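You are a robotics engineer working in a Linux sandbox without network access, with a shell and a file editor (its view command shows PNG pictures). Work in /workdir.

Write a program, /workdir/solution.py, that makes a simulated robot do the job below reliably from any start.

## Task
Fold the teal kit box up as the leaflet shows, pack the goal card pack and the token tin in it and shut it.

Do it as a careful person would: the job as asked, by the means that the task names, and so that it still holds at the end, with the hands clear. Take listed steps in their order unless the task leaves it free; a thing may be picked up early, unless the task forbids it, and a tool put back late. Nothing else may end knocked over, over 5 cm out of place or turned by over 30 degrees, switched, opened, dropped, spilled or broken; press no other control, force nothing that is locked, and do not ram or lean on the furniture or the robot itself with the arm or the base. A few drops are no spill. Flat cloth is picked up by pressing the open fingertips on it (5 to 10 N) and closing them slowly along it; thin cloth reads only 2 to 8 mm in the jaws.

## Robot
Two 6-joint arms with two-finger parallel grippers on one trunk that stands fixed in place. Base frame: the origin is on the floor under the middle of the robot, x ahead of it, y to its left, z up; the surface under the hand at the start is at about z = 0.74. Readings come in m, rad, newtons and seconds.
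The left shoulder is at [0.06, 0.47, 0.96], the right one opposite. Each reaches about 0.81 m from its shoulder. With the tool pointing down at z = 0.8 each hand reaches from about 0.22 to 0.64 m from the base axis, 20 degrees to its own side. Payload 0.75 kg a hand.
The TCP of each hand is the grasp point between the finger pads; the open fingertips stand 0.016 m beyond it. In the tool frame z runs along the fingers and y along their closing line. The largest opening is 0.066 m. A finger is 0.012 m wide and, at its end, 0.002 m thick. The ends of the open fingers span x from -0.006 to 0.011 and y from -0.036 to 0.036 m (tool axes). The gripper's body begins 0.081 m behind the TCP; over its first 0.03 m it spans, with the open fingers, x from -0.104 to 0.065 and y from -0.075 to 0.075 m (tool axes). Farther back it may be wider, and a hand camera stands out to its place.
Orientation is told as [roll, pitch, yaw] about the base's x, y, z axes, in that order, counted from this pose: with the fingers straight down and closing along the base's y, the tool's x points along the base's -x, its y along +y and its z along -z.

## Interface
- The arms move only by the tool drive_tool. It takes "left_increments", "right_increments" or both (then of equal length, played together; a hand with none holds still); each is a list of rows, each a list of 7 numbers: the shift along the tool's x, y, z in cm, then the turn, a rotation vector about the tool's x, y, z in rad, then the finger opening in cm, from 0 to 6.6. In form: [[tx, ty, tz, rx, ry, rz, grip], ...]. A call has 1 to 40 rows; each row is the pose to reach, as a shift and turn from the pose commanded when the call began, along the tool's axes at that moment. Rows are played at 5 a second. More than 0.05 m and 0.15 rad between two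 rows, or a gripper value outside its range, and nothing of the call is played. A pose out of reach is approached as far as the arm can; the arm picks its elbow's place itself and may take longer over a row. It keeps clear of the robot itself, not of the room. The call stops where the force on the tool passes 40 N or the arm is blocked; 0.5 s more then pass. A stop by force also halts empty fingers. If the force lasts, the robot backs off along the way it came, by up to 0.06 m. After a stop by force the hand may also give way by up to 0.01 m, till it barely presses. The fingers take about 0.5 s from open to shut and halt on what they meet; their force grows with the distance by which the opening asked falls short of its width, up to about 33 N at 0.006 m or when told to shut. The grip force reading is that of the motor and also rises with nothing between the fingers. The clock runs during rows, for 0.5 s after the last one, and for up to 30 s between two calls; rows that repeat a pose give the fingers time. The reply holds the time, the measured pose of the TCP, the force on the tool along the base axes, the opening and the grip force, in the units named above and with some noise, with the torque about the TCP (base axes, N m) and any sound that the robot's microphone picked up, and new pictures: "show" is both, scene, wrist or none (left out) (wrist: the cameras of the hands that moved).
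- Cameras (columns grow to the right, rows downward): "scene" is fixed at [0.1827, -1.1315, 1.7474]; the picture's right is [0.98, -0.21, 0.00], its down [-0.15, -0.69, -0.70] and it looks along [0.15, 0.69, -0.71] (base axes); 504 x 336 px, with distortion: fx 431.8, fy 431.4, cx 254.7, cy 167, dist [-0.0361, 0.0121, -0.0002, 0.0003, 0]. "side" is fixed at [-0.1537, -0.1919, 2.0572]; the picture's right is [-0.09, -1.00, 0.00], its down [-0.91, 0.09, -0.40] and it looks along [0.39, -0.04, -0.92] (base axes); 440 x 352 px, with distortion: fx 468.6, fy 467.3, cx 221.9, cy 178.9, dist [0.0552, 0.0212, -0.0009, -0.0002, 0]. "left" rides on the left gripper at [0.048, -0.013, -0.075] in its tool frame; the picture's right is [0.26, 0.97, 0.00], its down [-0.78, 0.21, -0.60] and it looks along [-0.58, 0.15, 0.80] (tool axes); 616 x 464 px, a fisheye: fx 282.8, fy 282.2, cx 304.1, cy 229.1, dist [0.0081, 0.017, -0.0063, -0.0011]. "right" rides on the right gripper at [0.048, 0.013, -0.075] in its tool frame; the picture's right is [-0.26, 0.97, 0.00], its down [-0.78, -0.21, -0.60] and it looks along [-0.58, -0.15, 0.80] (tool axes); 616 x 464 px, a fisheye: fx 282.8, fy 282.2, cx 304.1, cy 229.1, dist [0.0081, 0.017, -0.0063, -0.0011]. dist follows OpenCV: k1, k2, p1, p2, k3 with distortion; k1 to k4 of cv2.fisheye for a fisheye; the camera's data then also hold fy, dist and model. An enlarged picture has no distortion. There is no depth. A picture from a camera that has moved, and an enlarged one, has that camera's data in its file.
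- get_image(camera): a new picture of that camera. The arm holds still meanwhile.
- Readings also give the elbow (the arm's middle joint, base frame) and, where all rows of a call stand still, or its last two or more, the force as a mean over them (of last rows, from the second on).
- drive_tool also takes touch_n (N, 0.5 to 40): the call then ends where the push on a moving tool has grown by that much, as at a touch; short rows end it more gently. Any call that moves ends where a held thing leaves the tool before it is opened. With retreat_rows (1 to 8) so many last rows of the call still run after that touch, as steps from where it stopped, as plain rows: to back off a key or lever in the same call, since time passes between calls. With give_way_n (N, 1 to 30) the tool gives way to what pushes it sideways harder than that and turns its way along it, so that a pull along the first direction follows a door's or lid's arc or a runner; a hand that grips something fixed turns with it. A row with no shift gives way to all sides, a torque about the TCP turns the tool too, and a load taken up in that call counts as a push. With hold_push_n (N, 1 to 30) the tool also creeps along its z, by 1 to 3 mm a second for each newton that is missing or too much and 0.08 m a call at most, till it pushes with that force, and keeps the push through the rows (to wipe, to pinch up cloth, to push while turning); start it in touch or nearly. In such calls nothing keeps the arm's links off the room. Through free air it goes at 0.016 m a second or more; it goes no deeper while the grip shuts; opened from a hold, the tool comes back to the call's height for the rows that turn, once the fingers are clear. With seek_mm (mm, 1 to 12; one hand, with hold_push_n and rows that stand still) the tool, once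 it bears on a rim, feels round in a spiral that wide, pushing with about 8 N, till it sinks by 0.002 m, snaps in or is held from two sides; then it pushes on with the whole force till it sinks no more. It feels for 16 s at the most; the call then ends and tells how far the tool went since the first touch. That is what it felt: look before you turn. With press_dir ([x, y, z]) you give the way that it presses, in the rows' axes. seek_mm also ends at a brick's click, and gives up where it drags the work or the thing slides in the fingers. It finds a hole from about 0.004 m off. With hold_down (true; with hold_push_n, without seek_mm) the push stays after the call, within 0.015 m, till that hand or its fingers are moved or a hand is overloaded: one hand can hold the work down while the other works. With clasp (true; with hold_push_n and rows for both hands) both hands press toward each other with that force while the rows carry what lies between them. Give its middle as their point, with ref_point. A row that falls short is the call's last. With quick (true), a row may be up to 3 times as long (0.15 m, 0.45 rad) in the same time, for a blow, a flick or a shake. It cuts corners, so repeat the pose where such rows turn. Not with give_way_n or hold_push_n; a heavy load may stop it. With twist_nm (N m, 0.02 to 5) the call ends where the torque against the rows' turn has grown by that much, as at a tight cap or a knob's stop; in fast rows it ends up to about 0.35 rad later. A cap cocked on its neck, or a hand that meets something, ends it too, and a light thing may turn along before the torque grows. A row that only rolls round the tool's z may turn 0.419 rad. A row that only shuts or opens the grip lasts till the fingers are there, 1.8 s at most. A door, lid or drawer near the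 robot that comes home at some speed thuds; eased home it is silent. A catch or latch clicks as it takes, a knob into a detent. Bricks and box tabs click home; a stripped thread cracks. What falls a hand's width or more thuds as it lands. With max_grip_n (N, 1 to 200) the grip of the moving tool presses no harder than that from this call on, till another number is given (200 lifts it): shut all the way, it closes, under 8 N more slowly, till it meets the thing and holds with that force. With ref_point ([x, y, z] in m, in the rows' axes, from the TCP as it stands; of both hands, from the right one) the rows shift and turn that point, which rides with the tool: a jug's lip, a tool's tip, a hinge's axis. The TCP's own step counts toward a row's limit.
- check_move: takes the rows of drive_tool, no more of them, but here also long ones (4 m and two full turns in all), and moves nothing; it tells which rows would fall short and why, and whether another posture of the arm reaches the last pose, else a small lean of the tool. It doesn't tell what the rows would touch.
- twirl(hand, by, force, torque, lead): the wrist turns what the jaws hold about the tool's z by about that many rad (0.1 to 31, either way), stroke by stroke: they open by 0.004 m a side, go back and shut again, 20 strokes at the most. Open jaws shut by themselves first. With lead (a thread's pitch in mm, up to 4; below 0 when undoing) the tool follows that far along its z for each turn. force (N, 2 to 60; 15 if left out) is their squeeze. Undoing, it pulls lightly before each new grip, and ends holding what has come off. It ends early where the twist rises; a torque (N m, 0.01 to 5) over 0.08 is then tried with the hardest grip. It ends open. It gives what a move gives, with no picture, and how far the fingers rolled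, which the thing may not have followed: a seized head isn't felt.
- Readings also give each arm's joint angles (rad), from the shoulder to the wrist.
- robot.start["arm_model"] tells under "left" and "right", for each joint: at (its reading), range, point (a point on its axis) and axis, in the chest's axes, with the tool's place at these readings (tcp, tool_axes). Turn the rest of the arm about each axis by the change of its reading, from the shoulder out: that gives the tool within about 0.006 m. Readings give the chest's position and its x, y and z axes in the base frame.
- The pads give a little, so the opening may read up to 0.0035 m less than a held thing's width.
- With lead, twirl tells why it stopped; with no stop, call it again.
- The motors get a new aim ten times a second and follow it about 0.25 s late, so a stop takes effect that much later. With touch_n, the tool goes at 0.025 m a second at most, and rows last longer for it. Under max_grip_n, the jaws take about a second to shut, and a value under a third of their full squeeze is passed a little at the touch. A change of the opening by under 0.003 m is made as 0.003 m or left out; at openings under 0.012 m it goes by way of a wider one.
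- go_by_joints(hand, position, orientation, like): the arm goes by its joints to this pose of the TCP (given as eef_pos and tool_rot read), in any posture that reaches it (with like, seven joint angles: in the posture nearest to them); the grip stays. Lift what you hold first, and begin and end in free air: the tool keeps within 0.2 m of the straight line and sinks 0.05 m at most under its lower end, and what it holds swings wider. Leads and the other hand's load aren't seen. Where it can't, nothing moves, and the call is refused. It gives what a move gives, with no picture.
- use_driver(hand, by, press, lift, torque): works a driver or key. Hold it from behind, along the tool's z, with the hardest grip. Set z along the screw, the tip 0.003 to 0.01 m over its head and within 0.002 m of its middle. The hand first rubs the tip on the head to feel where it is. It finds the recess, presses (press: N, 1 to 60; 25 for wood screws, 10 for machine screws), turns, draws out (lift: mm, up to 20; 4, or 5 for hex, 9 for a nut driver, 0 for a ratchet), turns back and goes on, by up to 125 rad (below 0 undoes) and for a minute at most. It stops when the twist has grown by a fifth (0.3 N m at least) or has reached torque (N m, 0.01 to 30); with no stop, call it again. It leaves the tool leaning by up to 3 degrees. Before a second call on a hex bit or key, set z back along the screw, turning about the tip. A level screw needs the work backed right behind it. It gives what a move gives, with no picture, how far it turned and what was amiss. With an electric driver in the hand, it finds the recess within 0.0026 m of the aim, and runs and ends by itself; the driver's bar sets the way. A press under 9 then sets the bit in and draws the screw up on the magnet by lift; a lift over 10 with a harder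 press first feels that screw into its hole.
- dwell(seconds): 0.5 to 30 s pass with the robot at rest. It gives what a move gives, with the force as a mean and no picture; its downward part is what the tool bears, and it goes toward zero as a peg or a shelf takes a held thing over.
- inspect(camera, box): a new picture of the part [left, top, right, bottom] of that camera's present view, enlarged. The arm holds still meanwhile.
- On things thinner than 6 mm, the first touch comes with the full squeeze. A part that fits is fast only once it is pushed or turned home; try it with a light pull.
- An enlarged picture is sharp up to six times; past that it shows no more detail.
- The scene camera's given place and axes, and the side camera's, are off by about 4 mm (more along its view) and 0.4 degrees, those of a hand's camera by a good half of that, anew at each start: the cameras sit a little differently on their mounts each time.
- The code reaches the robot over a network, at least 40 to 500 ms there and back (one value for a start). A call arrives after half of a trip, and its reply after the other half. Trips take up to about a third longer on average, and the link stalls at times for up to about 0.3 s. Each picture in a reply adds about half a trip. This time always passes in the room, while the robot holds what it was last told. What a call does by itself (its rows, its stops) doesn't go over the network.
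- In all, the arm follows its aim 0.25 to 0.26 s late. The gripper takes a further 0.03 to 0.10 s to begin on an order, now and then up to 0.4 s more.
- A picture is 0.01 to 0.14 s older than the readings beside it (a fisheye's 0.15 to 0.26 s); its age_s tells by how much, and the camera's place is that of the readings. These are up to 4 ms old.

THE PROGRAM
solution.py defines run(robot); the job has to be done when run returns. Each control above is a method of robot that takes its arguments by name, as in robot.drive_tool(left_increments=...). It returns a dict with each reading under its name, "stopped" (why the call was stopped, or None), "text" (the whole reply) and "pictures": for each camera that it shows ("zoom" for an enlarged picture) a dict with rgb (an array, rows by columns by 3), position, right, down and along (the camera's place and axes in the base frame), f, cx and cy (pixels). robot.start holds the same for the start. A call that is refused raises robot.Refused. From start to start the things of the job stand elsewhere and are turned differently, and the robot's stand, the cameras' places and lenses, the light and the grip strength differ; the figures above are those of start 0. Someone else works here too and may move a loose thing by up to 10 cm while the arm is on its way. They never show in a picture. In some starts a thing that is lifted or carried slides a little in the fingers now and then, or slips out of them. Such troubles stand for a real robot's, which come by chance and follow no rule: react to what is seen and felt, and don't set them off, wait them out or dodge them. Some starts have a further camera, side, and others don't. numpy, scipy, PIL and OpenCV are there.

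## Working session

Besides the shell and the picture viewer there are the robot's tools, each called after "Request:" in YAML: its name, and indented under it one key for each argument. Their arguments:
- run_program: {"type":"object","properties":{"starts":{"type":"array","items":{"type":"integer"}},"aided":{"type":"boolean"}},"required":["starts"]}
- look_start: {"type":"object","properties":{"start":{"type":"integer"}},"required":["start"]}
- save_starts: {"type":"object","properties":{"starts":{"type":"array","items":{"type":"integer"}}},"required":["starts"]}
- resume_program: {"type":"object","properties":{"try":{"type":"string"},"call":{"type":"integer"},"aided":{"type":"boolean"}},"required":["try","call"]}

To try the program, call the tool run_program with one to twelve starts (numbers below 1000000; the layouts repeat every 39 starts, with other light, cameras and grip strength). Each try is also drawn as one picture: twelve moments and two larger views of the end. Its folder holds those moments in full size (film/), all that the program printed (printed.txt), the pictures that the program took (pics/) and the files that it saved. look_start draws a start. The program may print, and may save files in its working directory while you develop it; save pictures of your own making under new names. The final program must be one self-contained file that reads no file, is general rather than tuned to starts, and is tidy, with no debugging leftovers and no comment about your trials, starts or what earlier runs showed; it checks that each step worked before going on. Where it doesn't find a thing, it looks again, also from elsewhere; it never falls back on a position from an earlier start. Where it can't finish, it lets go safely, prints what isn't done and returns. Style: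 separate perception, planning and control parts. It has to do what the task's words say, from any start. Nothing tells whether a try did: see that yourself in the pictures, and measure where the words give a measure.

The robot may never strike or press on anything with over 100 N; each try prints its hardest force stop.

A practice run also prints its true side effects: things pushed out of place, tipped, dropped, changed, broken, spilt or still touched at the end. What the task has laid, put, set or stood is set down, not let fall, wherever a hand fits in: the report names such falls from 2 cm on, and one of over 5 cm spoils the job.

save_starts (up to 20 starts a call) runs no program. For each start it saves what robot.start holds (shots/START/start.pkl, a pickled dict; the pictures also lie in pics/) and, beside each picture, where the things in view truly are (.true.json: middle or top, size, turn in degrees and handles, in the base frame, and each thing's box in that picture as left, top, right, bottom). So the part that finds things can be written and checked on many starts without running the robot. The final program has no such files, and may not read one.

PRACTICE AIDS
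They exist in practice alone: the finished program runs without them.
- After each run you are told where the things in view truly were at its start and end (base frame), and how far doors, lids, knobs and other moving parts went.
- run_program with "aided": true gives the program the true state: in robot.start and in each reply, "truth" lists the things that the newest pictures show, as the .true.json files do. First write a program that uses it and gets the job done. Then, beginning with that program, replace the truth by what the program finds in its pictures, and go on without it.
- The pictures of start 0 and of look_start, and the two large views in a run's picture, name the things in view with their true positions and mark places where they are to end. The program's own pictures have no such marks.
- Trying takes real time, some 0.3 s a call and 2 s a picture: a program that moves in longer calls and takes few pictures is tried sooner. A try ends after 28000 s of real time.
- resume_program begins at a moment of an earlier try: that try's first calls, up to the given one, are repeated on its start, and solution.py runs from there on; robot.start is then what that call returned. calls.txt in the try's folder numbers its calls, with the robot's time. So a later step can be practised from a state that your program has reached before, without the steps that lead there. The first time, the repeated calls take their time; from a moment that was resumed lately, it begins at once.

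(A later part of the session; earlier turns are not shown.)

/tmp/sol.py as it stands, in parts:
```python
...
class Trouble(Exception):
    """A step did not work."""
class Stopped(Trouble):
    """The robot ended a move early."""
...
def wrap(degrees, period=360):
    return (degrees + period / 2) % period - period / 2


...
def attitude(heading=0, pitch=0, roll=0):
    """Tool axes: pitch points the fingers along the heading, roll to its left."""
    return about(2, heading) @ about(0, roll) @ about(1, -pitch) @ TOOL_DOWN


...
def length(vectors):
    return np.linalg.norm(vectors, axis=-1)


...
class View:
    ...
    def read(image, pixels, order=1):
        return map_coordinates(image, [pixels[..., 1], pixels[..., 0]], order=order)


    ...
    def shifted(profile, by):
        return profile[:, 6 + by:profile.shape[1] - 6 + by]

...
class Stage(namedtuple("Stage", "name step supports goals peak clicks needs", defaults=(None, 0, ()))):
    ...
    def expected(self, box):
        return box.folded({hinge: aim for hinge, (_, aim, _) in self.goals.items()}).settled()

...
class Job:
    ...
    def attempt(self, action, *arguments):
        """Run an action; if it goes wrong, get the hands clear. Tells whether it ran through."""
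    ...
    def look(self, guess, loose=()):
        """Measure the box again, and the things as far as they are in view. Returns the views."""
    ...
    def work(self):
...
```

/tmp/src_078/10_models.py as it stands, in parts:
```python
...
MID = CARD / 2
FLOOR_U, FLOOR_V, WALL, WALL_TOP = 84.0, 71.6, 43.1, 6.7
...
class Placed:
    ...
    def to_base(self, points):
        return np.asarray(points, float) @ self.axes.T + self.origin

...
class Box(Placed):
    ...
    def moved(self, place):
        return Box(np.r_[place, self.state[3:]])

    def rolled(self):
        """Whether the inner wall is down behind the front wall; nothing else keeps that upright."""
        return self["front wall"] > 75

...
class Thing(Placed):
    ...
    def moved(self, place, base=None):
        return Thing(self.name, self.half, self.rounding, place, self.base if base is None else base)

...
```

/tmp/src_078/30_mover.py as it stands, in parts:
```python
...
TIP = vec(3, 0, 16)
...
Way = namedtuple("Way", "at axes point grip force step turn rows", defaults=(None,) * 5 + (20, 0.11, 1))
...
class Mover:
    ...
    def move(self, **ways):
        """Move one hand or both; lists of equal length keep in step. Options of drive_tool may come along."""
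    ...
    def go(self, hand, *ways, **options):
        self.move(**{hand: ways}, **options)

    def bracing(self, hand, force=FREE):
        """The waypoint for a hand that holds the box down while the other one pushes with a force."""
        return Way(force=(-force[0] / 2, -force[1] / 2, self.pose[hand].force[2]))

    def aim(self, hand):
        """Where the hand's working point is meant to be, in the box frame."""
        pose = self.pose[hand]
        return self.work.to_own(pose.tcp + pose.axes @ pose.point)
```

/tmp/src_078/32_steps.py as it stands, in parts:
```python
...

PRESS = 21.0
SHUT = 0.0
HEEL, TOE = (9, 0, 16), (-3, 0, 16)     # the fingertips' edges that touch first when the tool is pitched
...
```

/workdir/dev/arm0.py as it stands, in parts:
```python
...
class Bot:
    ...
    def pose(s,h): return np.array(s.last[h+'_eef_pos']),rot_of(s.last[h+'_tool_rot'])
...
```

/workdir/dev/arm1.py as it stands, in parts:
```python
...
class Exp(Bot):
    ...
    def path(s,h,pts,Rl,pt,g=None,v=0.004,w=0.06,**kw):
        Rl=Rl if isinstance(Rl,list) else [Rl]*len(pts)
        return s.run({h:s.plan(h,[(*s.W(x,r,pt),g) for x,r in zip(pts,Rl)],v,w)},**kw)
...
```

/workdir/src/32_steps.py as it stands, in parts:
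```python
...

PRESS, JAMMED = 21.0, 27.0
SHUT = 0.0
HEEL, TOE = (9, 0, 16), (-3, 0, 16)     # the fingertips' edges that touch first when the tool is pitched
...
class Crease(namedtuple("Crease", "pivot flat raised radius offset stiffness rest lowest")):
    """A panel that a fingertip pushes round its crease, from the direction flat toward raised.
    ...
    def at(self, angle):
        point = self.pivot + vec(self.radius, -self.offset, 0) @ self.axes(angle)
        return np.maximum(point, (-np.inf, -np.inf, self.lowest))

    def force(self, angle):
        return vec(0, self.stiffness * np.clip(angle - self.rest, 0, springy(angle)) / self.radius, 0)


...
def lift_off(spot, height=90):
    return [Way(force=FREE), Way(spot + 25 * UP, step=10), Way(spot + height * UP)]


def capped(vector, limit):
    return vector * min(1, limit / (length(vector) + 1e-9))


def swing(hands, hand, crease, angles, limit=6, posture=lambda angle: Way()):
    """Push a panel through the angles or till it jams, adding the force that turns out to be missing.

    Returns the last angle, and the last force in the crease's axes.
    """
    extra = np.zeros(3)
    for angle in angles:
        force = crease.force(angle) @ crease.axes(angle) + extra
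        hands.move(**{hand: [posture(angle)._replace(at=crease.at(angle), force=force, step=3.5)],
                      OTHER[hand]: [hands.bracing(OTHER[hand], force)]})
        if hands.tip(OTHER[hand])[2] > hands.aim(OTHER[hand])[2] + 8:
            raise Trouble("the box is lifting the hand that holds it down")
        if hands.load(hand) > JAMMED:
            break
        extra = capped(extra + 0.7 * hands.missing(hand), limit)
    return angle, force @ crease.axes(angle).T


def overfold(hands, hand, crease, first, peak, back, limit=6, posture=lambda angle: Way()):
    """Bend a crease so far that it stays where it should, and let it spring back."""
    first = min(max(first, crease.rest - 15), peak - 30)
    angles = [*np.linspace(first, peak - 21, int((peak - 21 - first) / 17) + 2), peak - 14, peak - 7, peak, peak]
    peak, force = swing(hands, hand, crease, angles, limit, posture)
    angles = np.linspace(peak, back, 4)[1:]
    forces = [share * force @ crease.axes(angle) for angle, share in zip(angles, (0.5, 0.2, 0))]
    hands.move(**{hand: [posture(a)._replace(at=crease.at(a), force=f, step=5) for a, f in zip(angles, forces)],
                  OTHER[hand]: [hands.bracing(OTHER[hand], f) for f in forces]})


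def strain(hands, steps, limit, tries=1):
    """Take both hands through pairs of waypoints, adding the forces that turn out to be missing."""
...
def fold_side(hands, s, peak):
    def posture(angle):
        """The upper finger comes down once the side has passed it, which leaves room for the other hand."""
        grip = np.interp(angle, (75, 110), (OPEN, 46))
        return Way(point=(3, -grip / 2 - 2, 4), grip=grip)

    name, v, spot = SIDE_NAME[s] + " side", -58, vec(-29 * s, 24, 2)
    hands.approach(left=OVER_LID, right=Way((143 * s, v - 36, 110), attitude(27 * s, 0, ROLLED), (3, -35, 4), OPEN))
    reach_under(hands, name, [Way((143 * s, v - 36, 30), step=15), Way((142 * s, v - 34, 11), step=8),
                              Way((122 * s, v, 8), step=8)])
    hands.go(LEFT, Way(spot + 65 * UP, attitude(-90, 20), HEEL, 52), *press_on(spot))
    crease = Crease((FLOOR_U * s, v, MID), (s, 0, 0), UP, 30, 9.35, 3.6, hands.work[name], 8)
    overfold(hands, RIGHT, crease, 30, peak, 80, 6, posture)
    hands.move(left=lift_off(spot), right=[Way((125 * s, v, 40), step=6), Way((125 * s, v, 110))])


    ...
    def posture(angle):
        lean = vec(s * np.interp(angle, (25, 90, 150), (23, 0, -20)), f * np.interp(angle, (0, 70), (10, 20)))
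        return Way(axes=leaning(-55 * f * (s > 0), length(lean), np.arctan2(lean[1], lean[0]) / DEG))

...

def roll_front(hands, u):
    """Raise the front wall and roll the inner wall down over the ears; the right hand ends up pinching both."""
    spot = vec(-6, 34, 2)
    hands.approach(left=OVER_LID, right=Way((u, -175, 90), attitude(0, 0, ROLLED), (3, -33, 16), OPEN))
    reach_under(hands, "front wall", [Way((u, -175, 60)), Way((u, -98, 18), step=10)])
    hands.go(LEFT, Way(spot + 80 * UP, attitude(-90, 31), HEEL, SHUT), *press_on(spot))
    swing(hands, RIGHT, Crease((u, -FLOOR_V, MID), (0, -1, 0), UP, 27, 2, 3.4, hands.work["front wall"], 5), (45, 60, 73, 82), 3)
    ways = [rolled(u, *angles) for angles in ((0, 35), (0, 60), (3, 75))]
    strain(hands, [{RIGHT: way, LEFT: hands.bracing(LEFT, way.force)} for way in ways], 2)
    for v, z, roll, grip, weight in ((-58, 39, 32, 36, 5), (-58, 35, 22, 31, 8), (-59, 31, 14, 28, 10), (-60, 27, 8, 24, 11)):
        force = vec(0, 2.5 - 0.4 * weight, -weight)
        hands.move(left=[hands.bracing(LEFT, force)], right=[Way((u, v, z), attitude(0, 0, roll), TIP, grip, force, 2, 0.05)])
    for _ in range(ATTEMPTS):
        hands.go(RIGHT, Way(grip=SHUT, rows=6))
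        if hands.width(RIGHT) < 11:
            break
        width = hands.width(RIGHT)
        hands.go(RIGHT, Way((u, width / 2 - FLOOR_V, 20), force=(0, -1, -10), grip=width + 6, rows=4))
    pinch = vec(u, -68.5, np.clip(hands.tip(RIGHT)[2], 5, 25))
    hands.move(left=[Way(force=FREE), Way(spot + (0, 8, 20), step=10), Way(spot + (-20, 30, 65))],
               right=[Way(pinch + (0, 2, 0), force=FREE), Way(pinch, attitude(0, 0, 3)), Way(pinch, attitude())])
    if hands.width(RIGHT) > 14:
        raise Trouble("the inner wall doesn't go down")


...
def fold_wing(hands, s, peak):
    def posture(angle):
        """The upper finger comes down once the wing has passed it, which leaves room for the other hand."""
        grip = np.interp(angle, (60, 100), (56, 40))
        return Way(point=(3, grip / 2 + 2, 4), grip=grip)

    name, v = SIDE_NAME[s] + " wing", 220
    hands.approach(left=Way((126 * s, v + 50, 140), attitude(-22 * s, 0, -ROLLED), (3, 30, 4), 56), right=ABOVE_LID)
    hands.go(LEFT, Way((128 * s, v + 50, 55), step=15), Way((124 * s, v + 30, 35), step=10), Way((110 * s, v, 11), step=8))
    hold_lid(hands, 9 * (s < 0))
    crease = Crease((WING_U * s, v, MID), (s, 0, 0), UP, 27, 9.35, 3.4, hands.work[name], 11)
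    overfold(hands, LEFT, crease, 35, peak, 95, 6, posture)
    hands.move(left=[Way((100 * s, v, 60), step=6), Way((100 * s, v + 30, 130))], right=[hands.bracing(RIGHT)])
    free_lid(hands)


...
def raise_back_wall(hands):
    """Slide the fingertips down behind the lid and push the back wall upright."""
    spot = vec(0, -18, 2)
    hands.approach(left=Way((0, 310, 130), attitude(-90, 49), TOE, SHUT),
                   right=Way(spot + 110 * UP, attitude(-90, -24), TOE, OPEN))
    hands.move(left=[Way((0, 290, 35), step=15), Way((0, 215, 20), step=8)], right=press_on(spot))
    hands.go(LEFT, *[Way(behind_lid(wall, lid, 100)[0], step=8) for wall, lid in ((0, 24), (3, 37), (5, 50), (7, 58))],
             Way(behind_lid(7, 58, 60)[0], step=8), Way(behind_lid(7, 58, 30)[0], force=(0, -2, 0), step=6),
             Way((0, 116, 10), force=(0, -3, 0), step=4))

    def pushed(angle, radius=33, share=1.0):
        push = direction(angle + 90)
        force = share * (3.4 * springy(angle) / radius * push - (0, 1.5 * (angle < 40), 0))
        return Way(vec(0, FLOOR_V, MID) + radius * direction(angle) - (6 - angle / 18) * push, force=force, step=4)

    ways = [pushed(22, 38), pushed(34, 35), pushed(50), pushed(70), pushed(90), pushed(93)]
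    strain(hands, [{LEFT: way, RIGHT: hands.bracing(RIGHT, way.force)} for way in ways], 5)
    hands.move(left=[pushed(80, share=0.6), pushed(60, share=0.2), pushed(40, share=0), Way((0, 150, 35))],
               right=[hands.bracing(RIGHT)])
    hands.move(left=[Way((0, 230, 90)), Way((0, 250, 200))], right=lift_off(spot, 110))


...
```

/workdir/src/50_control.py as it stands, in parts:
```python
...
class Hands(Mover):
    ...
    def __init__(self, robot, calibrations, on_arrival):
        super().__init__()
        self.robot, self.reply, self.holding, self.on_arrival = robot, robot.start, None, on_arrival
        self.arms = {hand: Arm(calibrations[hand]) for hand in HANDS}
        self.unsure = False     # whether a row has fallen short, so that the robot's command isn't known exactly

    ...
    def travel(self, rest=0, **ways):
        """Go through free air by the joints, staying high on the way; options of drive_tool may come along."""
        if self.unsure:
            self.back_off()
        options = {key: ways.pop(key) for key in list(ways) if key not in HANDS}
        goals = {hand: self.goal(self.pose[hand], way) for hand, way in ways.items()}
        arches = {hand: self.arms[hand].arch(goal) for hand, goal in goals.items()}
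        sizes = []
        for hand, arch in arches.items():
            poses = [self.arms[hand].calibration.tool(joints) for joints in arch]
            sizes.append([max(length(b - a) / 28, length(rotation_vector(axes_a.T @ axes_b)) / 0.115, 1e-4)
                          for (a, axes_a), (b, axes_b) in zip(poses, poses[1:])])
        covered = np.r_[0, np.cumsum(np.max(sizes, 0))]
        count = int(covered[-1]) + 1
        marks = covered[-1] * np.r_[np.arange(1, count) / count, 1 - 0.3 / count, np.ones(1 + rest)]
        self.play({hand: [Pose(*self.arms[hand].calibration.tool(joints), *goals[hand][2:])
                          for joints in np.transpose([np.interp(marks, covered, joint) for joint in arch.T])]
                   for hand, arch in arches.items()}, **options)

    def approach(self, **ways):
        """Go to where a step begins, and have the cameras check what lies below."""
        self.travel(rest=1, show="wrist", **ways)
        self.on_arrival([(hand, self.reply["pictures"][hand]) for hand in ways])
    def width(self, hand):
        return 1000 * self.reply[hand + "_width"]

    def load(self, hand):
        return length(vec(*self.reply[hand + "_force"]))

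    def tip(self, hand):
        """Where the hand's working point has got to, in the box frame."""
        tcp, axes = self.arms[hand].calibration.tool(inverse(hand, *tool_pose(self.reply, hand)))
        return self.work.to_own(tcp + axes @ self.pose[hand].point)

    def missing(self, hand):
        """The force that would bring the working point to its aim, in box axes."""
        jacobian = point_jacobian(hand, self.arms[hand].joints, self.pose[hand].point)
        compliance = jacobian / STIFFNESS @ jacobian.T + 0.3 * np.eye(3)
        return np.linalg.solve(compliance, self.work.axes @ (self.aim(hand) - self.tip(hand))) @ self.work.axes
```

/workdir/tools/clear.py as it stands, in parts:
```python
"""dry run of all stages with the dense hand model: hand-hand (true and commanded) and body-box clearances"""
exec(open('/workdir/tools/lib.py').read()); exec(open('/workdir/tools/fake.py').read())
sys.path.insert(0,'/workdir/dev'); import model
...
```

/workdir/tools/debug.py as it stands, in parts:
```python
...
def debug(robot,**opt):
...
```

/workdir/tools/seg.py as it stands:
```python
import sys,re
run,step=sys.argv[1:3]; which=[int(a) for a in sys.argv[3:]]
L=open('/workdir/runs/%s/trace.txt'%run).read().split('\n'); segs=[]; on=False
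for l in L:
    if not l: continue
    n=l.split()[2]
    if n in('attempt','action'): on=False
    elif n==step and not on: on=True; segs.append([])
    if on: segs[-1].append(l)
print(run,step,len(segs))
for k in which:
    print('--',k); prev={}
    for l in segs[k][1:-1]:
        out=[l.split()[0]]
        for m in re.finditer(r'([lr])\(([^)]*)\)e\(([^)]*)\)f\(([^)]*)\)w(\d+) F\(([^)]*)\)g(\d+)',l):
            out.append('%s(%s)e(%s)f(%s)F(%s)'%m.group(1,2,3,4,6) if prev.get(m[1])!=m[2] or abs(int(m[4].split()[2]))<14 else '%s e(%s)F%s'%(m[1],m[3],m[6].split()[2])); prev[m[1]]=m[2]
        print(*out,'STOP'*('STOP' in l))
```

```bash
cd /workdir && rm -rf /tmp/src_083 && cp -r src /tmp/src_083 && python3 - <<'E'
import sys; sys.path.insert(0,'/workdir/tools'); from sub import sub
f='src/32_steps.py'
sub(f,'''PRESS, JAMMED = 21.0, 27.0
''','''PRESS = 21.0
''')
sub(f,'''    def force(self, angle):
        return vec(0, self.stiffness''','''    def angle_at(self, point):
        along, above, _ = self.axes(0) @ (point - self.pivot)
        return wrap((np.arctan2(above, along) + np.arctan2(self.offset, self.radius)) / DEG - 90) + 90

    def force(self, angle):
        return vec(0, self.stiffness''')
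sub(f,'''    extra = np.zeros(3)
    for angle in angles:
        force = crease.force(angle) @ crease.axes(angle) + extra
        hands.move(**{hand: [posture(angle)._replace(at=crease.at(angle), force=force, step=3.5)],
                      OTHER[hand]: [hands.bracing(OTHER[hand], force)]})
        if hands.tip(OTHER[hand])[2] > hands.aim(OTHER[hand])[2] + 8:
            raise Trouble("the box is lifting the hand that holds it down")
        if hands.load(hand) > JAMMED:
            break
        extra = capped(extra + 0.7 * hands.missing(hand), limit)
    return angle, force @ crease.axes(angle).T


def overfold(hands, hand, crease, first, peak, back, limit=6, posture=lambda angle: Way()):
    """Bend a crease so far that it stays where it should, and let it spring back."""
''','''    extra, patience = np.zeros(3), ATTEMPTS
    while len(angles):
        angle, axes = angles[0], crease.axes(angles[0])
        own = np.clip(axes @ extra, (-limit, -limit, -2), (0, limit, 2))    # none of it goes toward the panel's edge
        force = (crease.force(angle) + own) @ axes
        hands.move(**{hand: [posture(angle)._replace(at=crease.at(angle), force=force, step=3.5)],
                      OTHER[hand]: [hands.bracing(OTHER[hand], force)]})
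        if hands.tip(OTHER[hand])[2] > hands.aim(OTHER[hand])[2] + 8:
            raise Trouble("the box is lifting the hand that holds it down")
        if hands.load(hand) > 9 + 3 * limit:
            break
        extra, reached = own @ axes + 0.7 * hands.missing(hand), crease.angle_at(hands.tip(hand))
        if patience and reached + 12 < angle < 135:
            patience -= 1
        else:
            angles = [later for later in angles[1:] if later > reached + 3]
    return angle, axes @ force


def overfold(hands, hand, crease, first, peak, back, limit=6, posture=lambda angle: Way(), lift=0):
    """Bend a crease so far that it stays where it should, and let it spring back.

    The finger lifts on its way back, so that it can't unbend a panel whose edge it has passed.
    """
''')
sub(f,'''    angles = np.linspace(peak, back, 4)[1:]
    forces = [share * force @ crease.axes(angle) for angle, share in zip(angles, (0.5, 0.2, 0))]
    hands.move(**{hand: [posture(a)._replace(at=crease.at(a), force=f, step=5) for a, f in zip(angles, forces)],
                  OTHER[hand]: [hands.bracing(OTHER[hand], f) for f in forces]})
''','''    ways = [posture(angle)._replace(at=crease.at(angle) + rise * UP, force=share * force @ crease.axes(angle), step=5)
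            for angle, share, rise in zip(np.linspace(peak, back, 4)[1:], (0.5, 0.2, 0), (lift / 2, lift, lift))]
    hands.move(**{hand: ways, OTHER[hand]: [hands.bracing(OTHER[hand], way.force) for way in ways]})
''')
sub(f,'''UP, 30, 9.35, 3.6, hands.work[name], 8)
    overfold(hands, RIGHT, crease, 30, peak, 80, 6, posture)
    hands.move(left=lift_off(spot), right=[Way((125 * s, v, 40), step=6), Way((125 * s, v, 110))])
''','''UP, 29, 9.35, 3.4, hands.work[name], 8)
    overfold(hands, RIGHT, crease, 30, peak, 80, 6, posture, 24)
    hands.move(left=lift_off(spot), right=[Way((120 * s, v, 62), step=6), Way((125 * s, v, 110))])
''')
sub(f,'''UP, 27, 9.35, 3.4, hands.work[name], 11)
    overfold(hands, LEFT, crease, 35, peak, 95, 6, posture)
''','''UP, 26, 9.35, 3.2, hands.work[name], 11)
    overfold(hands, LEFT, crease, 35, peak, 95, 6, posture, 18)
''')
sub(f,'''    swing(hands, RIGHT, Crease((u, -FLOOR_V, MID), (0, -1, 0), UP, 27, 2, 3.4, hands.work["front wall"], 5), (45, 60, 73, 82), 3)
    ways = [rolled(u, *angles) for angles in ((0, 35), (0, 60), (3, 75))]
    strain(hands, [{RIGHT: way, LEFT: hands.bracing(LEFT, way.force)} for way in ways], 2)
    for v, z, roll, grip, weight in ((-58, 39, 32, 36, 5), (-58, 35, 22, 31, 8), (-59, 31, 14, 28, 10), (-60, 27, 8, 24, 11)):
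        force = vec(0, 2.5 - 0.4 * weight, -weight)
        hands.move(left=[hands.bracing(LEFT, force)], right=[Way((u, v, z), attitude(0, 0, roll), TIP, grip, force, 2, 0.05)])
''','''    crease = Crease((u, -FLOOR_V, MID), (0, -1, 0), UP, 28, 2, 3.4, hands.work["front wall"], 5)
    swing(hands, RIGHT, crease, (45, 60, 73, 82), 4)
    push = vec(0, 4.5, 0)
    hands.move(left=[hands.bracing(LEFT, push)], right=[Way((u, -69, 35), force=push, step=3), Way(rows=2)])
    hands.work = hands.work.shifted((0, np.clip(hands.tip(RIGHT)[1] + FLOOR_V, -4, 8), 0))
    hands.go(RIGHT, *[Way((u, -FLOOR_V, 36), point=(3, -grip / 2, 16), grip=grip) for grip in (59, 52, 46)])
    ways = [rolled(u, 0, 60), rolled(u, 3, 75)]
    strain(hands, ({RIGHT: way, LEFT: hands.bracing(LEFT, way.force)} for way in ways), 2)
    for v, z, roll, grip, weight in ROLL_DOWN:
        if hands.width(RIGHT) > hands.pose[RIGHT].grip + 4:
            raise Trouble("the inner wall is wedged between the fingers")
        force = vec(0, 2.5 - 0.4 * weight, -weight)
        hands.move(left=[hands.bracing(LEFT, force)],
                   right=[Way((u, v, z), attitude(0, 0, roll), TIP, grip, force, 2, 0.05)])
''')
sub(f,'''def roll_front(hands, u):''','''ROLL_DOWN = (-58, 39, 32, 36, 5), (-58, 35, 22, 31, 8), (-59, 31, 14, 28, 10), (-60, 27, 8, 24, 11)


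def roll_front(hands, u):''')
sub(f,'''    strain(hands, [{LEFT: way, RIGHT: hands.bracing(RIGHT, way.force)} for way in ways], 5)''','''    strain(hands, ({LEFT: way, RIGHT: hands.bracing(RIGHT, way.force)} for way in ways), 5)''')
sub('src/10_models.py','''    def rolled(self):''','''    def shifted(self, by):
        return self.moved((*self.to_base(by)[:2], self.place[2]))

    def rolled(self):''')
sub('src/30_mover.py','''        """The waypoint for a hand that holds the box down while the other one pushes with a force."""
        return Way(force=(-force[0] / 2, -force[1] / 2, self.pose[hand].force[2]))
''','''        """The waypoint for a hand that holds the box down while the other one pushes with a force.

        It eases off where it feels more than it is meant to bear.
        """
        weight = -self.pose[hand].force[2]
        weight = np.clip(weight - 0.7 * (self.load(hand) - 25), min(weight, 15), weight)
        return Way(force=(-0.6 * force[0], -0.6 * force[1], -weight))
''')
sub('src/50_control.py','''                   for hand, arch in arches.items()}, **options)
''','''                   for hand, arch in arches.items()}, **options)
        # The robot may drop its command after a jolt without a word; the hands then miss their aims.
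        if rest and max(length(self.tip(hand) - self.aim(hand)) for hand in ways) > 11:
            raise Stopped("a hand isn't where it was sent")
''')
E
cat tools/clear.py | head -40; python3 tools/clear.py 0 1 2 8 9 10
```

```text
"""dry run of all stages with the dense hand model: hand-hand (true and commanded) and body-box clearances"""
exec(open('/workdir/tools/lib.py').read()); exec(open('/workdir/tools/fake.py').read())
sys.path.insert(0,'/workdir/dev'); import model
n=int(sys.argv[1]); only=list(map(int,sys.argv[2:])); R=Fake(n); J=Job(R); H=J.hands; J.room=room0(n); P=Planner(J.room); box=Box(place_of(truth0(n)['teal kit box']))
for h in HANDS: H.reset(h)
H.approach=H.travel; H.missing=lambda h: np.zeros(3); H.tip=H.aim; _play=H.play; worst={}; import copy
I=lambda a:' '.join('%d'%x for x in a)
def cloud(p): return {k:v@p.axes.T+p.tcp for k,v in model.hand(p.grip).items()}
def play(paths,**o):
    cnt=max(map(len,paths.values())); W=Walls(box).tree if box.outline()[:,2].max()>750 else None
    full={h:paths[h]+paths[h][-1:]*(cnt-len(paths[h])) for h in paths}; cm={h:copy.deepcopy(H.arms[h]).commands(full[h])[1:] if h in paths else [H.arms[h].command]*cnt for h in HANDS}
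    for i in sorted({*range(0,cnt,2),cnt-1}):
        X={h:cloud(full[h][i] if h in paths else H.pose[h]) for h in HANDS}; A={h:np.vstack(list(x.values()))[::2] for h,x in X.items()}; C={h:np.vstack(list(cloud(cm[h][i]).values()))[::2] for h in HANDS}
        d={'hands':cKDTree(A[LEFT]).query(A[RIGHT],distance_upper_bound=40)[0].min(),'cmd':cKDTree(C[LEFT]).query(C[RIGHT],distance_upper_bound=40)[0].min()}
        for h in paths:
            d[h[0]+'-room']=J.room.clearance(A[h]).min()+12; d[h[0]+'-table']=X[h]['body'][:,2].min()-TABLE; d[h[0]+'-body']=body_clearance(C[h]).min()+15
            if W: d[h[0]+'-box']=W.query(X[h]['body'],distance_upper_bound=40)[0].min()
        dd,j=cKDTree(C[LEFT]).query(C[RIGHT],distance_upper_bound=40); m=dd.argmin()
        if dd[m]<min(12,worst.get('cmd',(99,))[0]): worst['at']=[I((q-cm[h][i].tcp)@cm[h][i].axes) for h,q in((LEFT,C[LEFT][j[m]]),(RIGHT,C[RIGHT][m]))]+[I(box.to_own(C[RIGHT][m]))]
        dd,j=cKDTree(A[LEFT]).query(A[RIGHT],distance_upper_bound=40); m=dd.argmin()
        if dd[m]<min(12,worst.get('hands',(99,))[0]): worst['tat']=[I((q-p.tcp)@p.axes)+'@'+I(box.to_own(p.tcp)) for p,q in(((full[h][i] if h in paths else H.pose[h]),q) for h,q in((LEFT,A[LEFT][j[m]]),(RIGHT,A[RIGHT][m])))]
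        for k,v in d.items():
            if v<min(18,worst.get(k,(99,))[0]): worst[k]=(round(v),R.n-n0,i)
    _play(paths,**o)
H.play=play
for i,st in enumerate(STAGES):
    worst={}; n0=R.n; t=R.t
    if not P.suits(st,box.place,[]): box=box.moved(P.station(STAGES[i:],box,[]))
    if st.goals and(not only or i in only):
        H.work=GROUND; H.travel(**nodding(box,-9)); H.travel(**nodding(box,9)); n0=R.n; H.work=box; st.act(H); box=st.expected(box); H.work=GROUND; H.travel(**nodding(box,-9))
        print(i,st.name,box.place,'%.0fs'%(R.t-t),worst)
    box=st.expected(box)
1 raise the far side [306.  24. -18.] 42s {'r-table': (17, 5, 2)}
2 raise the near side [418.  24.  12.] 41s {'r-table': (17, 5, 2)}
8 lock the front wall [390.  38. -18.] 71s {'hands': (6, 34, 4), 'cmd': (13, 20, 14), 'tat': ['15 75 -74@-66 -67 62', '65 18 -83@53 -65 70']}
9 turn in the near wing [362. -88. -12.] 37s {'l-table': (12, 13, 0), 'r-box': (12, 2, 14), 'cmd': (15, 6, 1), 'l-box': (11, 13, 0)}
10 turn in the far wing [306. -88.   0.] 35s {'l-table': (12, 13, 0), 'l-box': (11, 13, 0)}
```

```bash
cd /workdir && python3 - <<'E'
import sys; sys.path.insert(0,'/workdir/tools'); from sub import sub
sub('src/50_control.py','''        if rest and max(length(self.tip(hand) - self.aim(hand)) for hand in ways) > 11:
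            raise Stopped("a hand isn't where it was sent")
''','''        self.unsure |= rest > 0 and max(length(self.tip(hand) - self.aim(hand)) for hand in ways) > 10
''')
sub('src/50_control.py','''        self.unsure = False     # whether a row has fallen short, so that the robot's command isn't known exactly''','''        self.unsure = False     # whether the robot's command may differ from the one that was sent''')
sub('src/32_steps.py','''        if hands.tip(OTHER[hand])[2] > hands.aim(OTHER[hand])[2] + 8:
            raise Trouble("the box is lifting the hand that holds it down")
''','''        if hands.tip(OTHER[hand])[2] > hands.aim(OTHER[hand])[2] + 8 or hands.load(OTHER[hand]) < 7:
            raise Trouble("the box isn't held down")
''')
E
cat > solution.py <<'E'
exec(open('/workdir/tools/debug.py').read())
def run(robot): debug(robot,resume='083',first=once,watch=['far side','front wall'],forces=1)
E
```

```text
(no output)
```

Request:
resume_program:
  try: "083_start9"
  call: 282
  aided: true

```text
start 9: the program ran to its end; ended at 890 s after 59 calls; force stops 1, the hardest at 40 N; side effects: none; picture: runs/089_start9/film.png
truly, at the start (base frame, m): teal kit box middle [0.279, 0.116, 0.741], turned 17.0 degrees; goal card pack middle [0.518, 0.02, 0.749], turned -123.0 degrees; teal kit box inside top [0.278, 0.118, 0.743], turned 17.0 degrees; token tin middle [0.437, 0.2, 0.749], turned -169.0 degrees; teal kit box inner wall middle [0.319, -0.02, 0.741], turned to -0.0 degrees (shut 90.0, open 0.0); teal kit box wall top middle [0.312, 0.003, 0.741], turned to -0.0 degrees (shut 90.0, open 0.0); teal kit box front wall middle [0.305, 0.027, 0.741], turned to -0.0 degrees (shut 90.0, open 0.0); teal kit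 box right front ear middle [0.407, 0.055, 0.741], turned to -0.0 degrees (shut 90.0, open 0.0); teal kit box left front ear middle [0.205, -0.005, 0.741], turned to -0.0 degrees (shut 90.0, open 0.0); teal kit box right side middle [0.38, 0.146, 0.741], turned to 0.0 degrees (shut 90.0, open 0.0); teal kit box left side middle [0.177, 0.086, 0.741], turned to 0.0 degrees (shut 90.0, open 0.0); teal kit box back wall middle [0.252, 0.206, 0.741], turned to -0.0 degrees (shut 90.0, open 0.0); teal kit box right back ear middle [0.353, 0.235, 0.741], turned to 0.0 degrees (shut 90.0, open 0.0); teal kit box right lid wing middle [0.318, 0.32, 0.741], turned to 0.0 degrees (shut 90.0, open 0.0); teal kit box left back ear middle [0.151, 0.175, 0.741], turned to 0.0 degrees (shut 90.0, open 0.0); teal kit box lid middle [0.227, 0.29, 0.741], turned to -0.0 degrees (shut 90.0, open 0.0)
truly, at the end (base frame, m): teal kit box middle [0.37, 0.105, 0.742], turned -18.0 degrees; goal card pack middle [0.552, 0.063, 0.749], turned -89.0 degrees; teal kit box inside top [0.371, 0.106, 0.743], turned -18.0 degrees; token tin middle [0.523, 0.164, 0.749], turned -180.0 degrees; teal kit box wall top middle [0.349, 0.04, 0.785], turned to 80.4 degrees (shut 90.0, open 0.0); teal kit box lid flap middle [0.45, 0.347, 0.796], turned to 1.3 degrees (shut 90.0, open 0.0); teal kit box lid middle [0.426, 0.273, 0.766], turned to 21.3 degrees (shut 90.0, open 0.0); teal kit box front wall middle [0.348, 0.037, 0.763], turned to 89.4 degrees (shut 90.0, open 0.0); teal kit box inner wall middle [0.35, 0.043, 0.764], turned to 98.5 degrees (shut 90.0, open 0.0); teal kit box left lid wing middle [0.336, 0.305, 0.767], turned to 0.0 degrees (shut 90.0, open 0.0); teal kit box left back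 ear middle [0.335, 0.19, 0.764], turned to 87.2 degrees (shut 90.0, open 0.0); teal kit box right side middle [0.451, 0.078, 0.763], turned to 88.7 degrees (shut 90.0, open 0.0); teal kit box right lid wing middle [0.517, 0.245, 0.767], turned to 0.1 degrees (shut 90.0, open 0.0); teal kit box right back ear middle [0.449, 0.152, 0.764], turned to 88.1 degrees (shut 90.0, open 0.0); teal kit box back wall middle [0.4, 0.193, 0.742], turned to -0.2 degrees (shut 90.0, open 0.0); teal kit box left front ear middle [0.295, 0.058, 0.764], turned to 89.5 degrees (shut 90.0, open 0.0)
truly, parts that move: teal kit box inner wall turns from 90 (shut) to 0 (open) degrees: -0 at the start, -0 to 124.8 on the way, 98.5 at the end; teal kit box wall top turns from 90 (shut) to 0 (open) degrees: -0 at the start, -0.2 to 80.4 on the way, 80.4 at the end; teal kit box front wall turns from 90 (shut) to 0 (open) degrees: -0 at the start, -2.5 to 90.9 on the way, 89.4 at the end; teal kit box right front ear turns from 90 (shut) to 0 (open) degrees: -0 at the start, -21.5 to 153.7 on the way, 89.5 at the end; teal kit box left front ear turns from 90 (shut) to 0 (open) degrees: -0 at the start, -15.5 to 147.4 on the way, 89.5 at the end; teal kit box right side turns from 90 (shut) to 0 (open) degrees: 0 at the start, 0 to 145.6 on the way, 88.7 at the end; teal kit box left side turns from 90 (shut) to 0 (open) degrees: 0 at the start, 0 to 144 on the way, 88.7 at the end; teal kit box back wall turns from 90 (shut) to 0 (open) degrees: -0 at the start, -2.7 to 3.1 on the way, -0.2 at the end
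```

```bash
cd /workdir && sed -E 's/ g[0-9]+//; s/ Fs=[^ ]*//' runs/089_start9/out.txt | cut -c1-200
```

```text
  act m-2 more 0
    820.6 l(0 140 110)e(1 0 0)f(0 0 0)w0 F(0 -1 3)g25 r(50 -175 90)e(1 1 0)f(0 0 0)w65 F(4 6 -5)g0 fw=0 wt=0 iw=55 (363 105 -18 z1 t0)
    824.8 l(0 154 7)e(-2 -1 -2)f(0 0 -2)w0 F(2 -1 4)g25 fw=0 wt=0 iw=55 (364 108 -18 z22 t10)
    827.9 r(50 -98 18)e(-1 2 0)f(0 0 0)w65 F(-2 -6 3)g0 fw=0 wt=0 iw=55 (364 108 -18 z23 t11)
    830.8 l(0 140 75)e(1 0 0)f(0 0 0)w0 F(0 0 -4)g25 fw=0 wt=0 iw=55 (364 107 -17 z15 t7)
    835.2 l(-6 34 2)e(0 -2 -1)f(0 0 -21)w0 F(0 -4 23)g25 fw=23 wt=1 iw=55 (365 105 -17 z2 t1)
    836.5 r(50 -93 20)e(1 -1 -3)f(0 3 3)w66 F(-2 -9 1)g1 l(-6 34 2)e(0 -2 -2)f(0 -2 -21)w0 F(-3 -1 20)g25 fw=34 wt=1 iw=55 (365 106 -16 z1 t0)
    838.0 r(50 -87 25)e(2 -2 -3)f(0 4 2)w66 F(2 -7 -8)g0 l(-6 34 2)e(0 -1 -2)f(0 -2 -21)w0 F(0 1 22)g26 fw=46 wt=1 iw=55 (366 106 -16 z0 t0)
    839.2 r(50 -82 28)e(1 1 0)f(-1 4 1)w66 F(2 -5 -8)g0 l(-6 34 2)e(0 -1 -2)f(0 -3 -21)w0 F(-1 1 22)g25 fw=66 wt=1 iw=55 (366 106 -16 z0 t0)
    840.5 r(50 -77 29)e(1 1 1)f(-1 4 1)w66 F(0 -11 4)g0 l(-6 34 2)e(0 -1 -2)f(1 -3 -21)w0 F(0 1 23)g26 fw=76 wt=1 iw=55 (366 106 -16 z0 t0)
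    842.5 l(-6 34 2)e(0 -1 -2)f(0 -3 -21)w0 F(-1 2 24)g25 r(50 -69 35)e(-1 0 -1)f(0 4 0)w66 F(-1 -12 2)g0 fw=91 wt=1 iw=55 (366 106 -16 z0 t0)
    844.0 r(50 -72 36)e(-1 3 3)f(0 4 0)w46 F(1 -1 3)g0 fw=91 wt=1 iw=55 (368 108 -15 z0 t0)
    845.4 r(50 -60 47)e(-3 3 3)f(0 4 -1)w49 F(-2 -7 5)g1 l(-6 31 2)e(1 0 -2)f(0 -2 -21)w0 F(1 1 23)g25 fw=88 wt=1 iw=57 (368 108 -15 z0 t0)
    847.0 r(50 -58 43)e(-2 0 1)f(0 1 -3)w43 F(0 -1 -1)g0 l(-6 31 2)e(1 1 -2)f(0 -1 -21)w0 F(-1 0 22)g25 fw=89 wt=4 iw=74 (368 108 -15 z0 t0)
    849.0 l(-6 31 2)e(1 1 -2)f(0 0 -21)w0 F(-1 -1 22)g25 r(50 -58 39)e(-1 2 1)f(0 0 -5)w36 F(-2 -9 7)g1 fw=91 wt=6 iw=90 (368 108 -15 z0 t0)
    850.7 l(-6 31 2)e(1 1 -2)f(0 0 -21)w0 F(-1 -3 23)g26 r(50 -58 35)e(-1 2 2)f(0 -1 -8)w29 F(-3 -6 11)g2 fw=90 wt=9 iw=102 (368 108 -15 z0 t0)
    852.1 l(-6 31 2)e(1 1 -2)f(0 1 -21)w0 F(-1 -4 23)g25 r(50 -59 31)e(0 2 5)f(0 -1 -10)w29 F(-4 -6 16)g2 fw=91 wt=13 iw=106 (368 108 -15 z0 t0)
   keys 854.4 [('stopped in row 3 (right hand)', 'the held thing left the tool; the commanded pose is now the ')]
    855.7 l(-6 31 2)e(1 0 -2)f(0 1 -21)w0 F(1 -3 29)g26 r(50 -60 27)e(-1 2 1)f(0 -2 -11)w24 F(-3 -2 14)g3 fw=90 wt=21 iw=119 (368 107 -15 z0 t0)
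    858.0 r(50 -60 27)e(-1 -2 -1)f(0 -2 -11)w12 F(-2 -3 17)g33 fw=91 wt=40 iw=125 (368 107 -15 z0 t0)
    859.7 r(50 -65 20)e(-1 0 -2)f(0 -1 -10)w20 F(4 18 1)g3 fw=91 wt=43 iw=124 (368 107 -15 z0 t0)
    861.9 r(50 -65 20)e(-2 0 -4)f(0 -1 -10)w9 F(4 20 0)g32 fw=91 wt=56 iw=122 (367 106 -16 z0 t0)
    864.9 l(-26 64 67)e(-1 -1 -3)f(0 0 0)w0 F(6 -2 -6)g25 r(50 -68 16)e(-1 1 -1)f(0 0 0)w8 F(-5 -14 4)g33 fw=91 wt=60 iw=119 (370 106 -18 z1 t0)
    867.0 l(-62 55 80)e(0 0 -2)f(0 0 0)w0 F(6 -3 -5)g25 fw=91 wt=60 iw=119 (370 106 -18 z1 t0)
    871.3 l(-62 -67 47)e(0 0 -1)f(0 0 -18)w0 F(1 1 24)g25 fw=90 wt=61 iw=119 (370 105 -18 z1 t0)
    872.4 l(-62 -67 47)e(0 0 -1)f(0 0 -18)w0 F(1 2 23)g25 fw=90 wt=61 iw=119 (370 105 -18 z1 t0)
   heard 875.1 click, click
    875.1 r(50 -68 16)e(-1 1 -2)f(0 0 0)w11 F(3 11 -1)g0 fw=90 wt=80 iw=99 (370 105 -18 z1 t0)
    878.5 r(50 -67 85)e(-1 0 -1)f(0 0 0)w29 F(0 1 -4)g0 fw=91 wt=80 iw=99 (370 105 -18 z1 t0)
    879.9 l(-62 -67 47)e(0 0 -2)f(0 0 0)w0 F(-2 2 8)g25 r(65 -112 115)e(2 0 -2)f(0 0 0)w29 F(5 16 0)g0 fw=89 wt=80 iw=98 (370 105 -18 z1 t0)
    883.0 l(-70 70 130)e(0 -1 -2)f(0 0 0)w0 F(5 -4 -3)g25 fw=89 wt=80 iw=98 (370 105 -18 z1 t0)
  890 see (367 104 -18) moved (7 -1 0) true(370 105 -18 z1 t0) fw=89/89 wt=86/80 iw=93/98 s91
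DONE
t 890 wall 108 cpu 8 calls 59
```

```bash
cd /workdir && cat > solution.py <<'E'
exec(open('/workdir/tools/debug.py').read())
_strain=strain; N=[0]
def strain(hands,*a,**k):
    _strain(hands,*a,**k)
    if isinstance(hands,Hands):
        N[0]+=1
        if N[0]==1: raise Trouble('forced')
def go(job):
    st=STAGES[job.finished]; job.hands.work=job.box; job.attempt(st.act,job.hands,0); job.look(st.expected(job.box),st.goals); job.work()
def run(robot): debug(robot,resume='083',first=go,stop=11)
E
```

```text
(no output)
```

Request:
resume_program:
  try: "083_start9"
  call: 282
  aided: true

```text
start 9: the program ran to its end; ended at 1187 s after 140 calls; force stops 0; side effects: none; picture: runs/090_start9/film.png
truly, at the start (base frame, m): teal kit box middle [0.279, 0.116, 0.741], turned 17.0 degrees; goal card pack middle [0.518, 0.02, 0.749], turned -123.0 degrees; teal kit box inside top [0.278, 0.118, 0.743], turned 17.0 degrees; token tin middle [0.437, 0.2, 0.749], turned -169.0 degrees; teal kit box inner wall middle [0.319, -0.02, 0.741], turned to -0.0 degrees (shut 90.0, open 0.0); teal kit box wall top middle [0.312, 0.003, 0.741], turned to -0.0 degrees (shut 90.0, open 0.0); teal kit box front wall middle [0.305, 0.027, 0.741], turned to -0.0 degrees (shut 90.0, open 0.0); teal kit box right front ear middle [0.407, 0.055, 0.741], turned to -0.0 degrees (shut 90.0, open 0.0); teal kit box left front ear middle [0.205, -0.005, 0.741], turned to -0.0 degrees (shut 90.0, open 0.0); teal kit box right side middle [0.38, 0.146, 0.741], turned to 0.0 degrees (shut 90.0, open 0.0); teal kit box left side middle [0.177, 0.086, 0.741], turned to 0.0 degrees (shut 90.0, open 0.0); teal kit box back wall middle [0.252, 0.206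, 0.741], turned to -0.0 degrees (shut 90.0, open 0.0); teal kit box right back ear middle [0.353, 0.235, 0.741], turned to 0.0 degrees (shut 90.0, open 0.0); teal kit box right lid wing middle [0.318, 0.32, 0.741], turned to 0.0 degrees (shut 90.0, open 0.0); teal kit box left back ear middle [0.151, 0.175, 0.741], turned to 0.0 degrees (shut 90.0, open 0.0); teal kit box lid middle [0.227, 0.29, 0.741], turned to -0.0 degrees (shut 90.0, open 0.0)
truly, at the end (base frame, m): teal kit box middle [0.361, -0.044, 0.742], turned 16.0 degrees; goal card pack middle [0.552, 0.063, 0.749], turned -89.0 degrees; teal kit box inside top [0.361, -0.042, 0.743], turned 16.0 degrees; token tin middle [0.528, 0.158, 0.749], turned -179.0 degrees; teal kit box wall top middle [0.38, -0.11, 0.785], turned to 79.2 degrees (shut 90.0, open 0.0); teal kit box right lid wing middle [0.388, 0.147, 0.777], turned to 92.0 degrees (shut 90.0, open 0.0); teal kit box front wall middle [0.381, -0.113, 0.763], turned to 89.4 degrees (shut 90.0, open 0.0); teal kit box inner wall middle [0.379, -0.106, 0.765], turned to 99.7 degrees (shut 90.0, open 0.0); teal kit box right front ear middle [0.435, -0.094, 0.763], turned to 89.5 degrees (shut 90.0, open 0.0); teal kit box right back ear middle [0.399, 0.039, 0.764], turned to 88.0 degrees (shut 90.0, open 0.0); teal kit box left front ear middle [0.325, -0.126, 0.764], turned to 89.5 degrees (shut 90.0, open 0.0); teal kit box lid middle [0.311, 0.127, 0.761], turned to 17.9 degrees (shut 90.0, open 0.0); teal kit box lid flap middle [0.289, 0.204, 0.786], turned to 1.2 degrees (shut 90.0, open 0.0); teal kit box right side middle [0.442, -0.021, 0.764], turned to 89.2 degrees (shut 90.0, open 0.0); teal kit box back wall middle [0.335, 0.046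, 0.742], turned to -1.3 degrees (shut 90.0, open 0.0); box leaflet middle [0.475, -0.352, 0.873], turned -95.0 degrees
truly, parts that move: teal kit box inner wall turns from 90 (shut) to 0 (open) degrees: -0 at the start, -0 to 140.5 on the way, 99.7 at the end; teal kit box wall top turns from 90 (shut) to 0 (open) degrees: -0 at the start, -0 to 79.7 on the way, 79.2 at the end; teal kit box front wall turns from 90 (shut) to 0 (open) degrees: -0 at the start, -0 to 90.8 on the way, 89.4 at the end; teal kit box right front ear turns from 90 (shut) to 0 (open) degrees: -0 at the start, -0 to 93.2 on the way, 89.5 at the end; teal kit box left front ear turns from 90 (shut) to 0 (open) degrees: -0 at the start, -0 to 97 on the way, 89.5 at the end; teal kit box right side turns from 90 (shut) to 0 (open) degrees: 0 at the start, 0 to 90.2 on the way, 89.2 at the end; teal kit box left side turns from 90 (shut) to 0 (open) degrees: 0 at the start, 0 to 90 on the way, 88.7 at the end; teal kit box back wall turns from 90 (shut) to 0 (open) degrees: -0 at the start, -1.8 to 1.2 on the way, -1.3 at the end
```

```bash
cd /workdir && cut -c1-200 runs/090_start9/out.txt; python3 tools/seg.py 090_start9 fold_wing 0 | cut -c1-80
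```

```text
  act m-2 more 0
Trying again: forced
   ! 847.4 left hand out of reach, approached as far as the arm can: row 1 (row 1: the arm can't take that pose from this posture; short by 0.0 m and 0.052 rad)
  861 see (356 100 -15) moved (-3 -5 3) true(365 128 -15 z0 t0) fw=88/48 wt=86/1 iw=94/55 s90
8 lock the front wall
  act m-7 more 0
  hover 87>98 d44
Trying again: the box may have moved
   ! 873.2 right hand out of reach, approached as far as the arm can: row 6 (row 6: the arm is stretched; short by 0.004 m and 0.0 rad)
  885 see (357 100 -15) moved (0 0 0) true(365 128 -15 z0 t0) fw=88/48 wt=85/1 iw=93/55 Fw=-9/0 s90
  act m-8 more 0
  hover 86>98 d47
   ! 900.0 left hand out of reach, approached as far as the arm can: row 2 (row 2: the arm would meet the robot's body; short by 0.006 m and 0.017 rad)
  920 see (364 130 -14) moved (7 30 0) true(367 131 -14 z1 t0) fw=9/13 wt=61/1 iw=22/80 Fw=-1/0 Ns=85/76 s89
  slide to (362 104 -18)
  hover 88>96 d10
  944 see (363 108 -18) moved (1 4 0) true(366 106 -18 z1 t0) wt=60/1 iw=22/80 Ffe=93/84 Nfe=89/81 Nbe=95/87 s86
  slide to (363 108 -18)
  968 see (361 107 -19) moved (-2 -2 0) true(364 106 -19 z1 t0) wt=60/1 iw=23/80 Ffe=84/84 s84
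  slide to (361 107 -19)
  hover 83>92 d8
  990 see (359 107 -19) moved (-1 1 0) true(362 107 -19 z1 t0) wt=60/1 iw=24/80 s84
  act m-2 more 0
   heard 1047.2 click, click
  1062 see (361 108 -19) moved (1 1 0) true(364 109 -19 z1 t0) fw=89/89 wt=86/79 iw=94/99 s91
9 turn in the near wing
  slide to (302 -26 -21)
  hover 92>98 d12
  1088 see (304 -24 -21) moved (2 2 0) true(307 -23 -21 z1 t0) s92
  act m11 more 0
  1127 see (312 -27 -17) moved (9 -3 4) true(316 -25 -17 z1 t0) Nw=94/93 s86
10 turn in the far wing
  slide to (362 -46 18)
  hover 92>98 d18
  1150 see (362 -45 18) moved (0 1 0) true(364 -44 18 z1 t0) s87
  act m20 more 0
  hover 88>93 d10
  1187 see (358 -45 16) moved (-3 1 -2) true(361 -44 16 z1 t0) Fw=93/92 s86
t 1187 wall 355 cpu 27 calls 140
090_start9 fold_wing 2
-- 0
103 l(-110 220 11)e(1 -2 2)f(0 0 0)F(-3 0 5) 
104 r(9 176 2)e(3 1 4)f(0 0 -21)F(2 9 21) 
105 l(-106 220 11)e(-4 -4 -2)f(2 0 3)F(-9 1 -2) r e(3 0 3)F21 
106 l(-103 220 16)e(0 -2 -2)f(4 1 3)F(-6 -2 -13) r e(4 -1 1)F18 
107 l(-98 220 22)e(4 0 -1)f(5 2 2)F(-7 -2 -11) r e(4 -1 0)F18 
108 l(-91 220 26)e(9 3 2)f(4 2 0)F(-6 -1 -4) r e(4 -1 0)F21 
109 l(-76 220 29)e(5 4 0)f(3 2 -3)F(-7 0 4) r e(4 -1 0)F19 
110 l(-68 220 26)e(1 5 -1)f(1 1 -5)F(-6 0 6) r e(4 -2 0)F21 
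111 l(-61 220 22)e(-1 4 -2)f(0 0 -6)F(-6 2 6) r e(4 -2 1)F20 
112 l(-59 220 20)e(-4 1 -2)f(0 -1 -7)F(-4 2 6) r e(4 -2 1)F20 
113 l(-57 220 17)e(-5 1 -3)f(0 -2 -7)F(-4 1 6) r e(4 -1 0)F23 
114 l(-55 220 14)e(-5 0 -3)f(0 -2 -7)F(-7 4 8) r e(4 -1 0)F23 
115 l(-87 220 46)e(0 -2 1)f(0 0 0)F(4 0 -6) r e(4 -1 1)F21 
116 l(-100 250 130)e(1 -2 2)f(0 0 0)F(0 -1 -5) r e(4 -1 0)F22 
```

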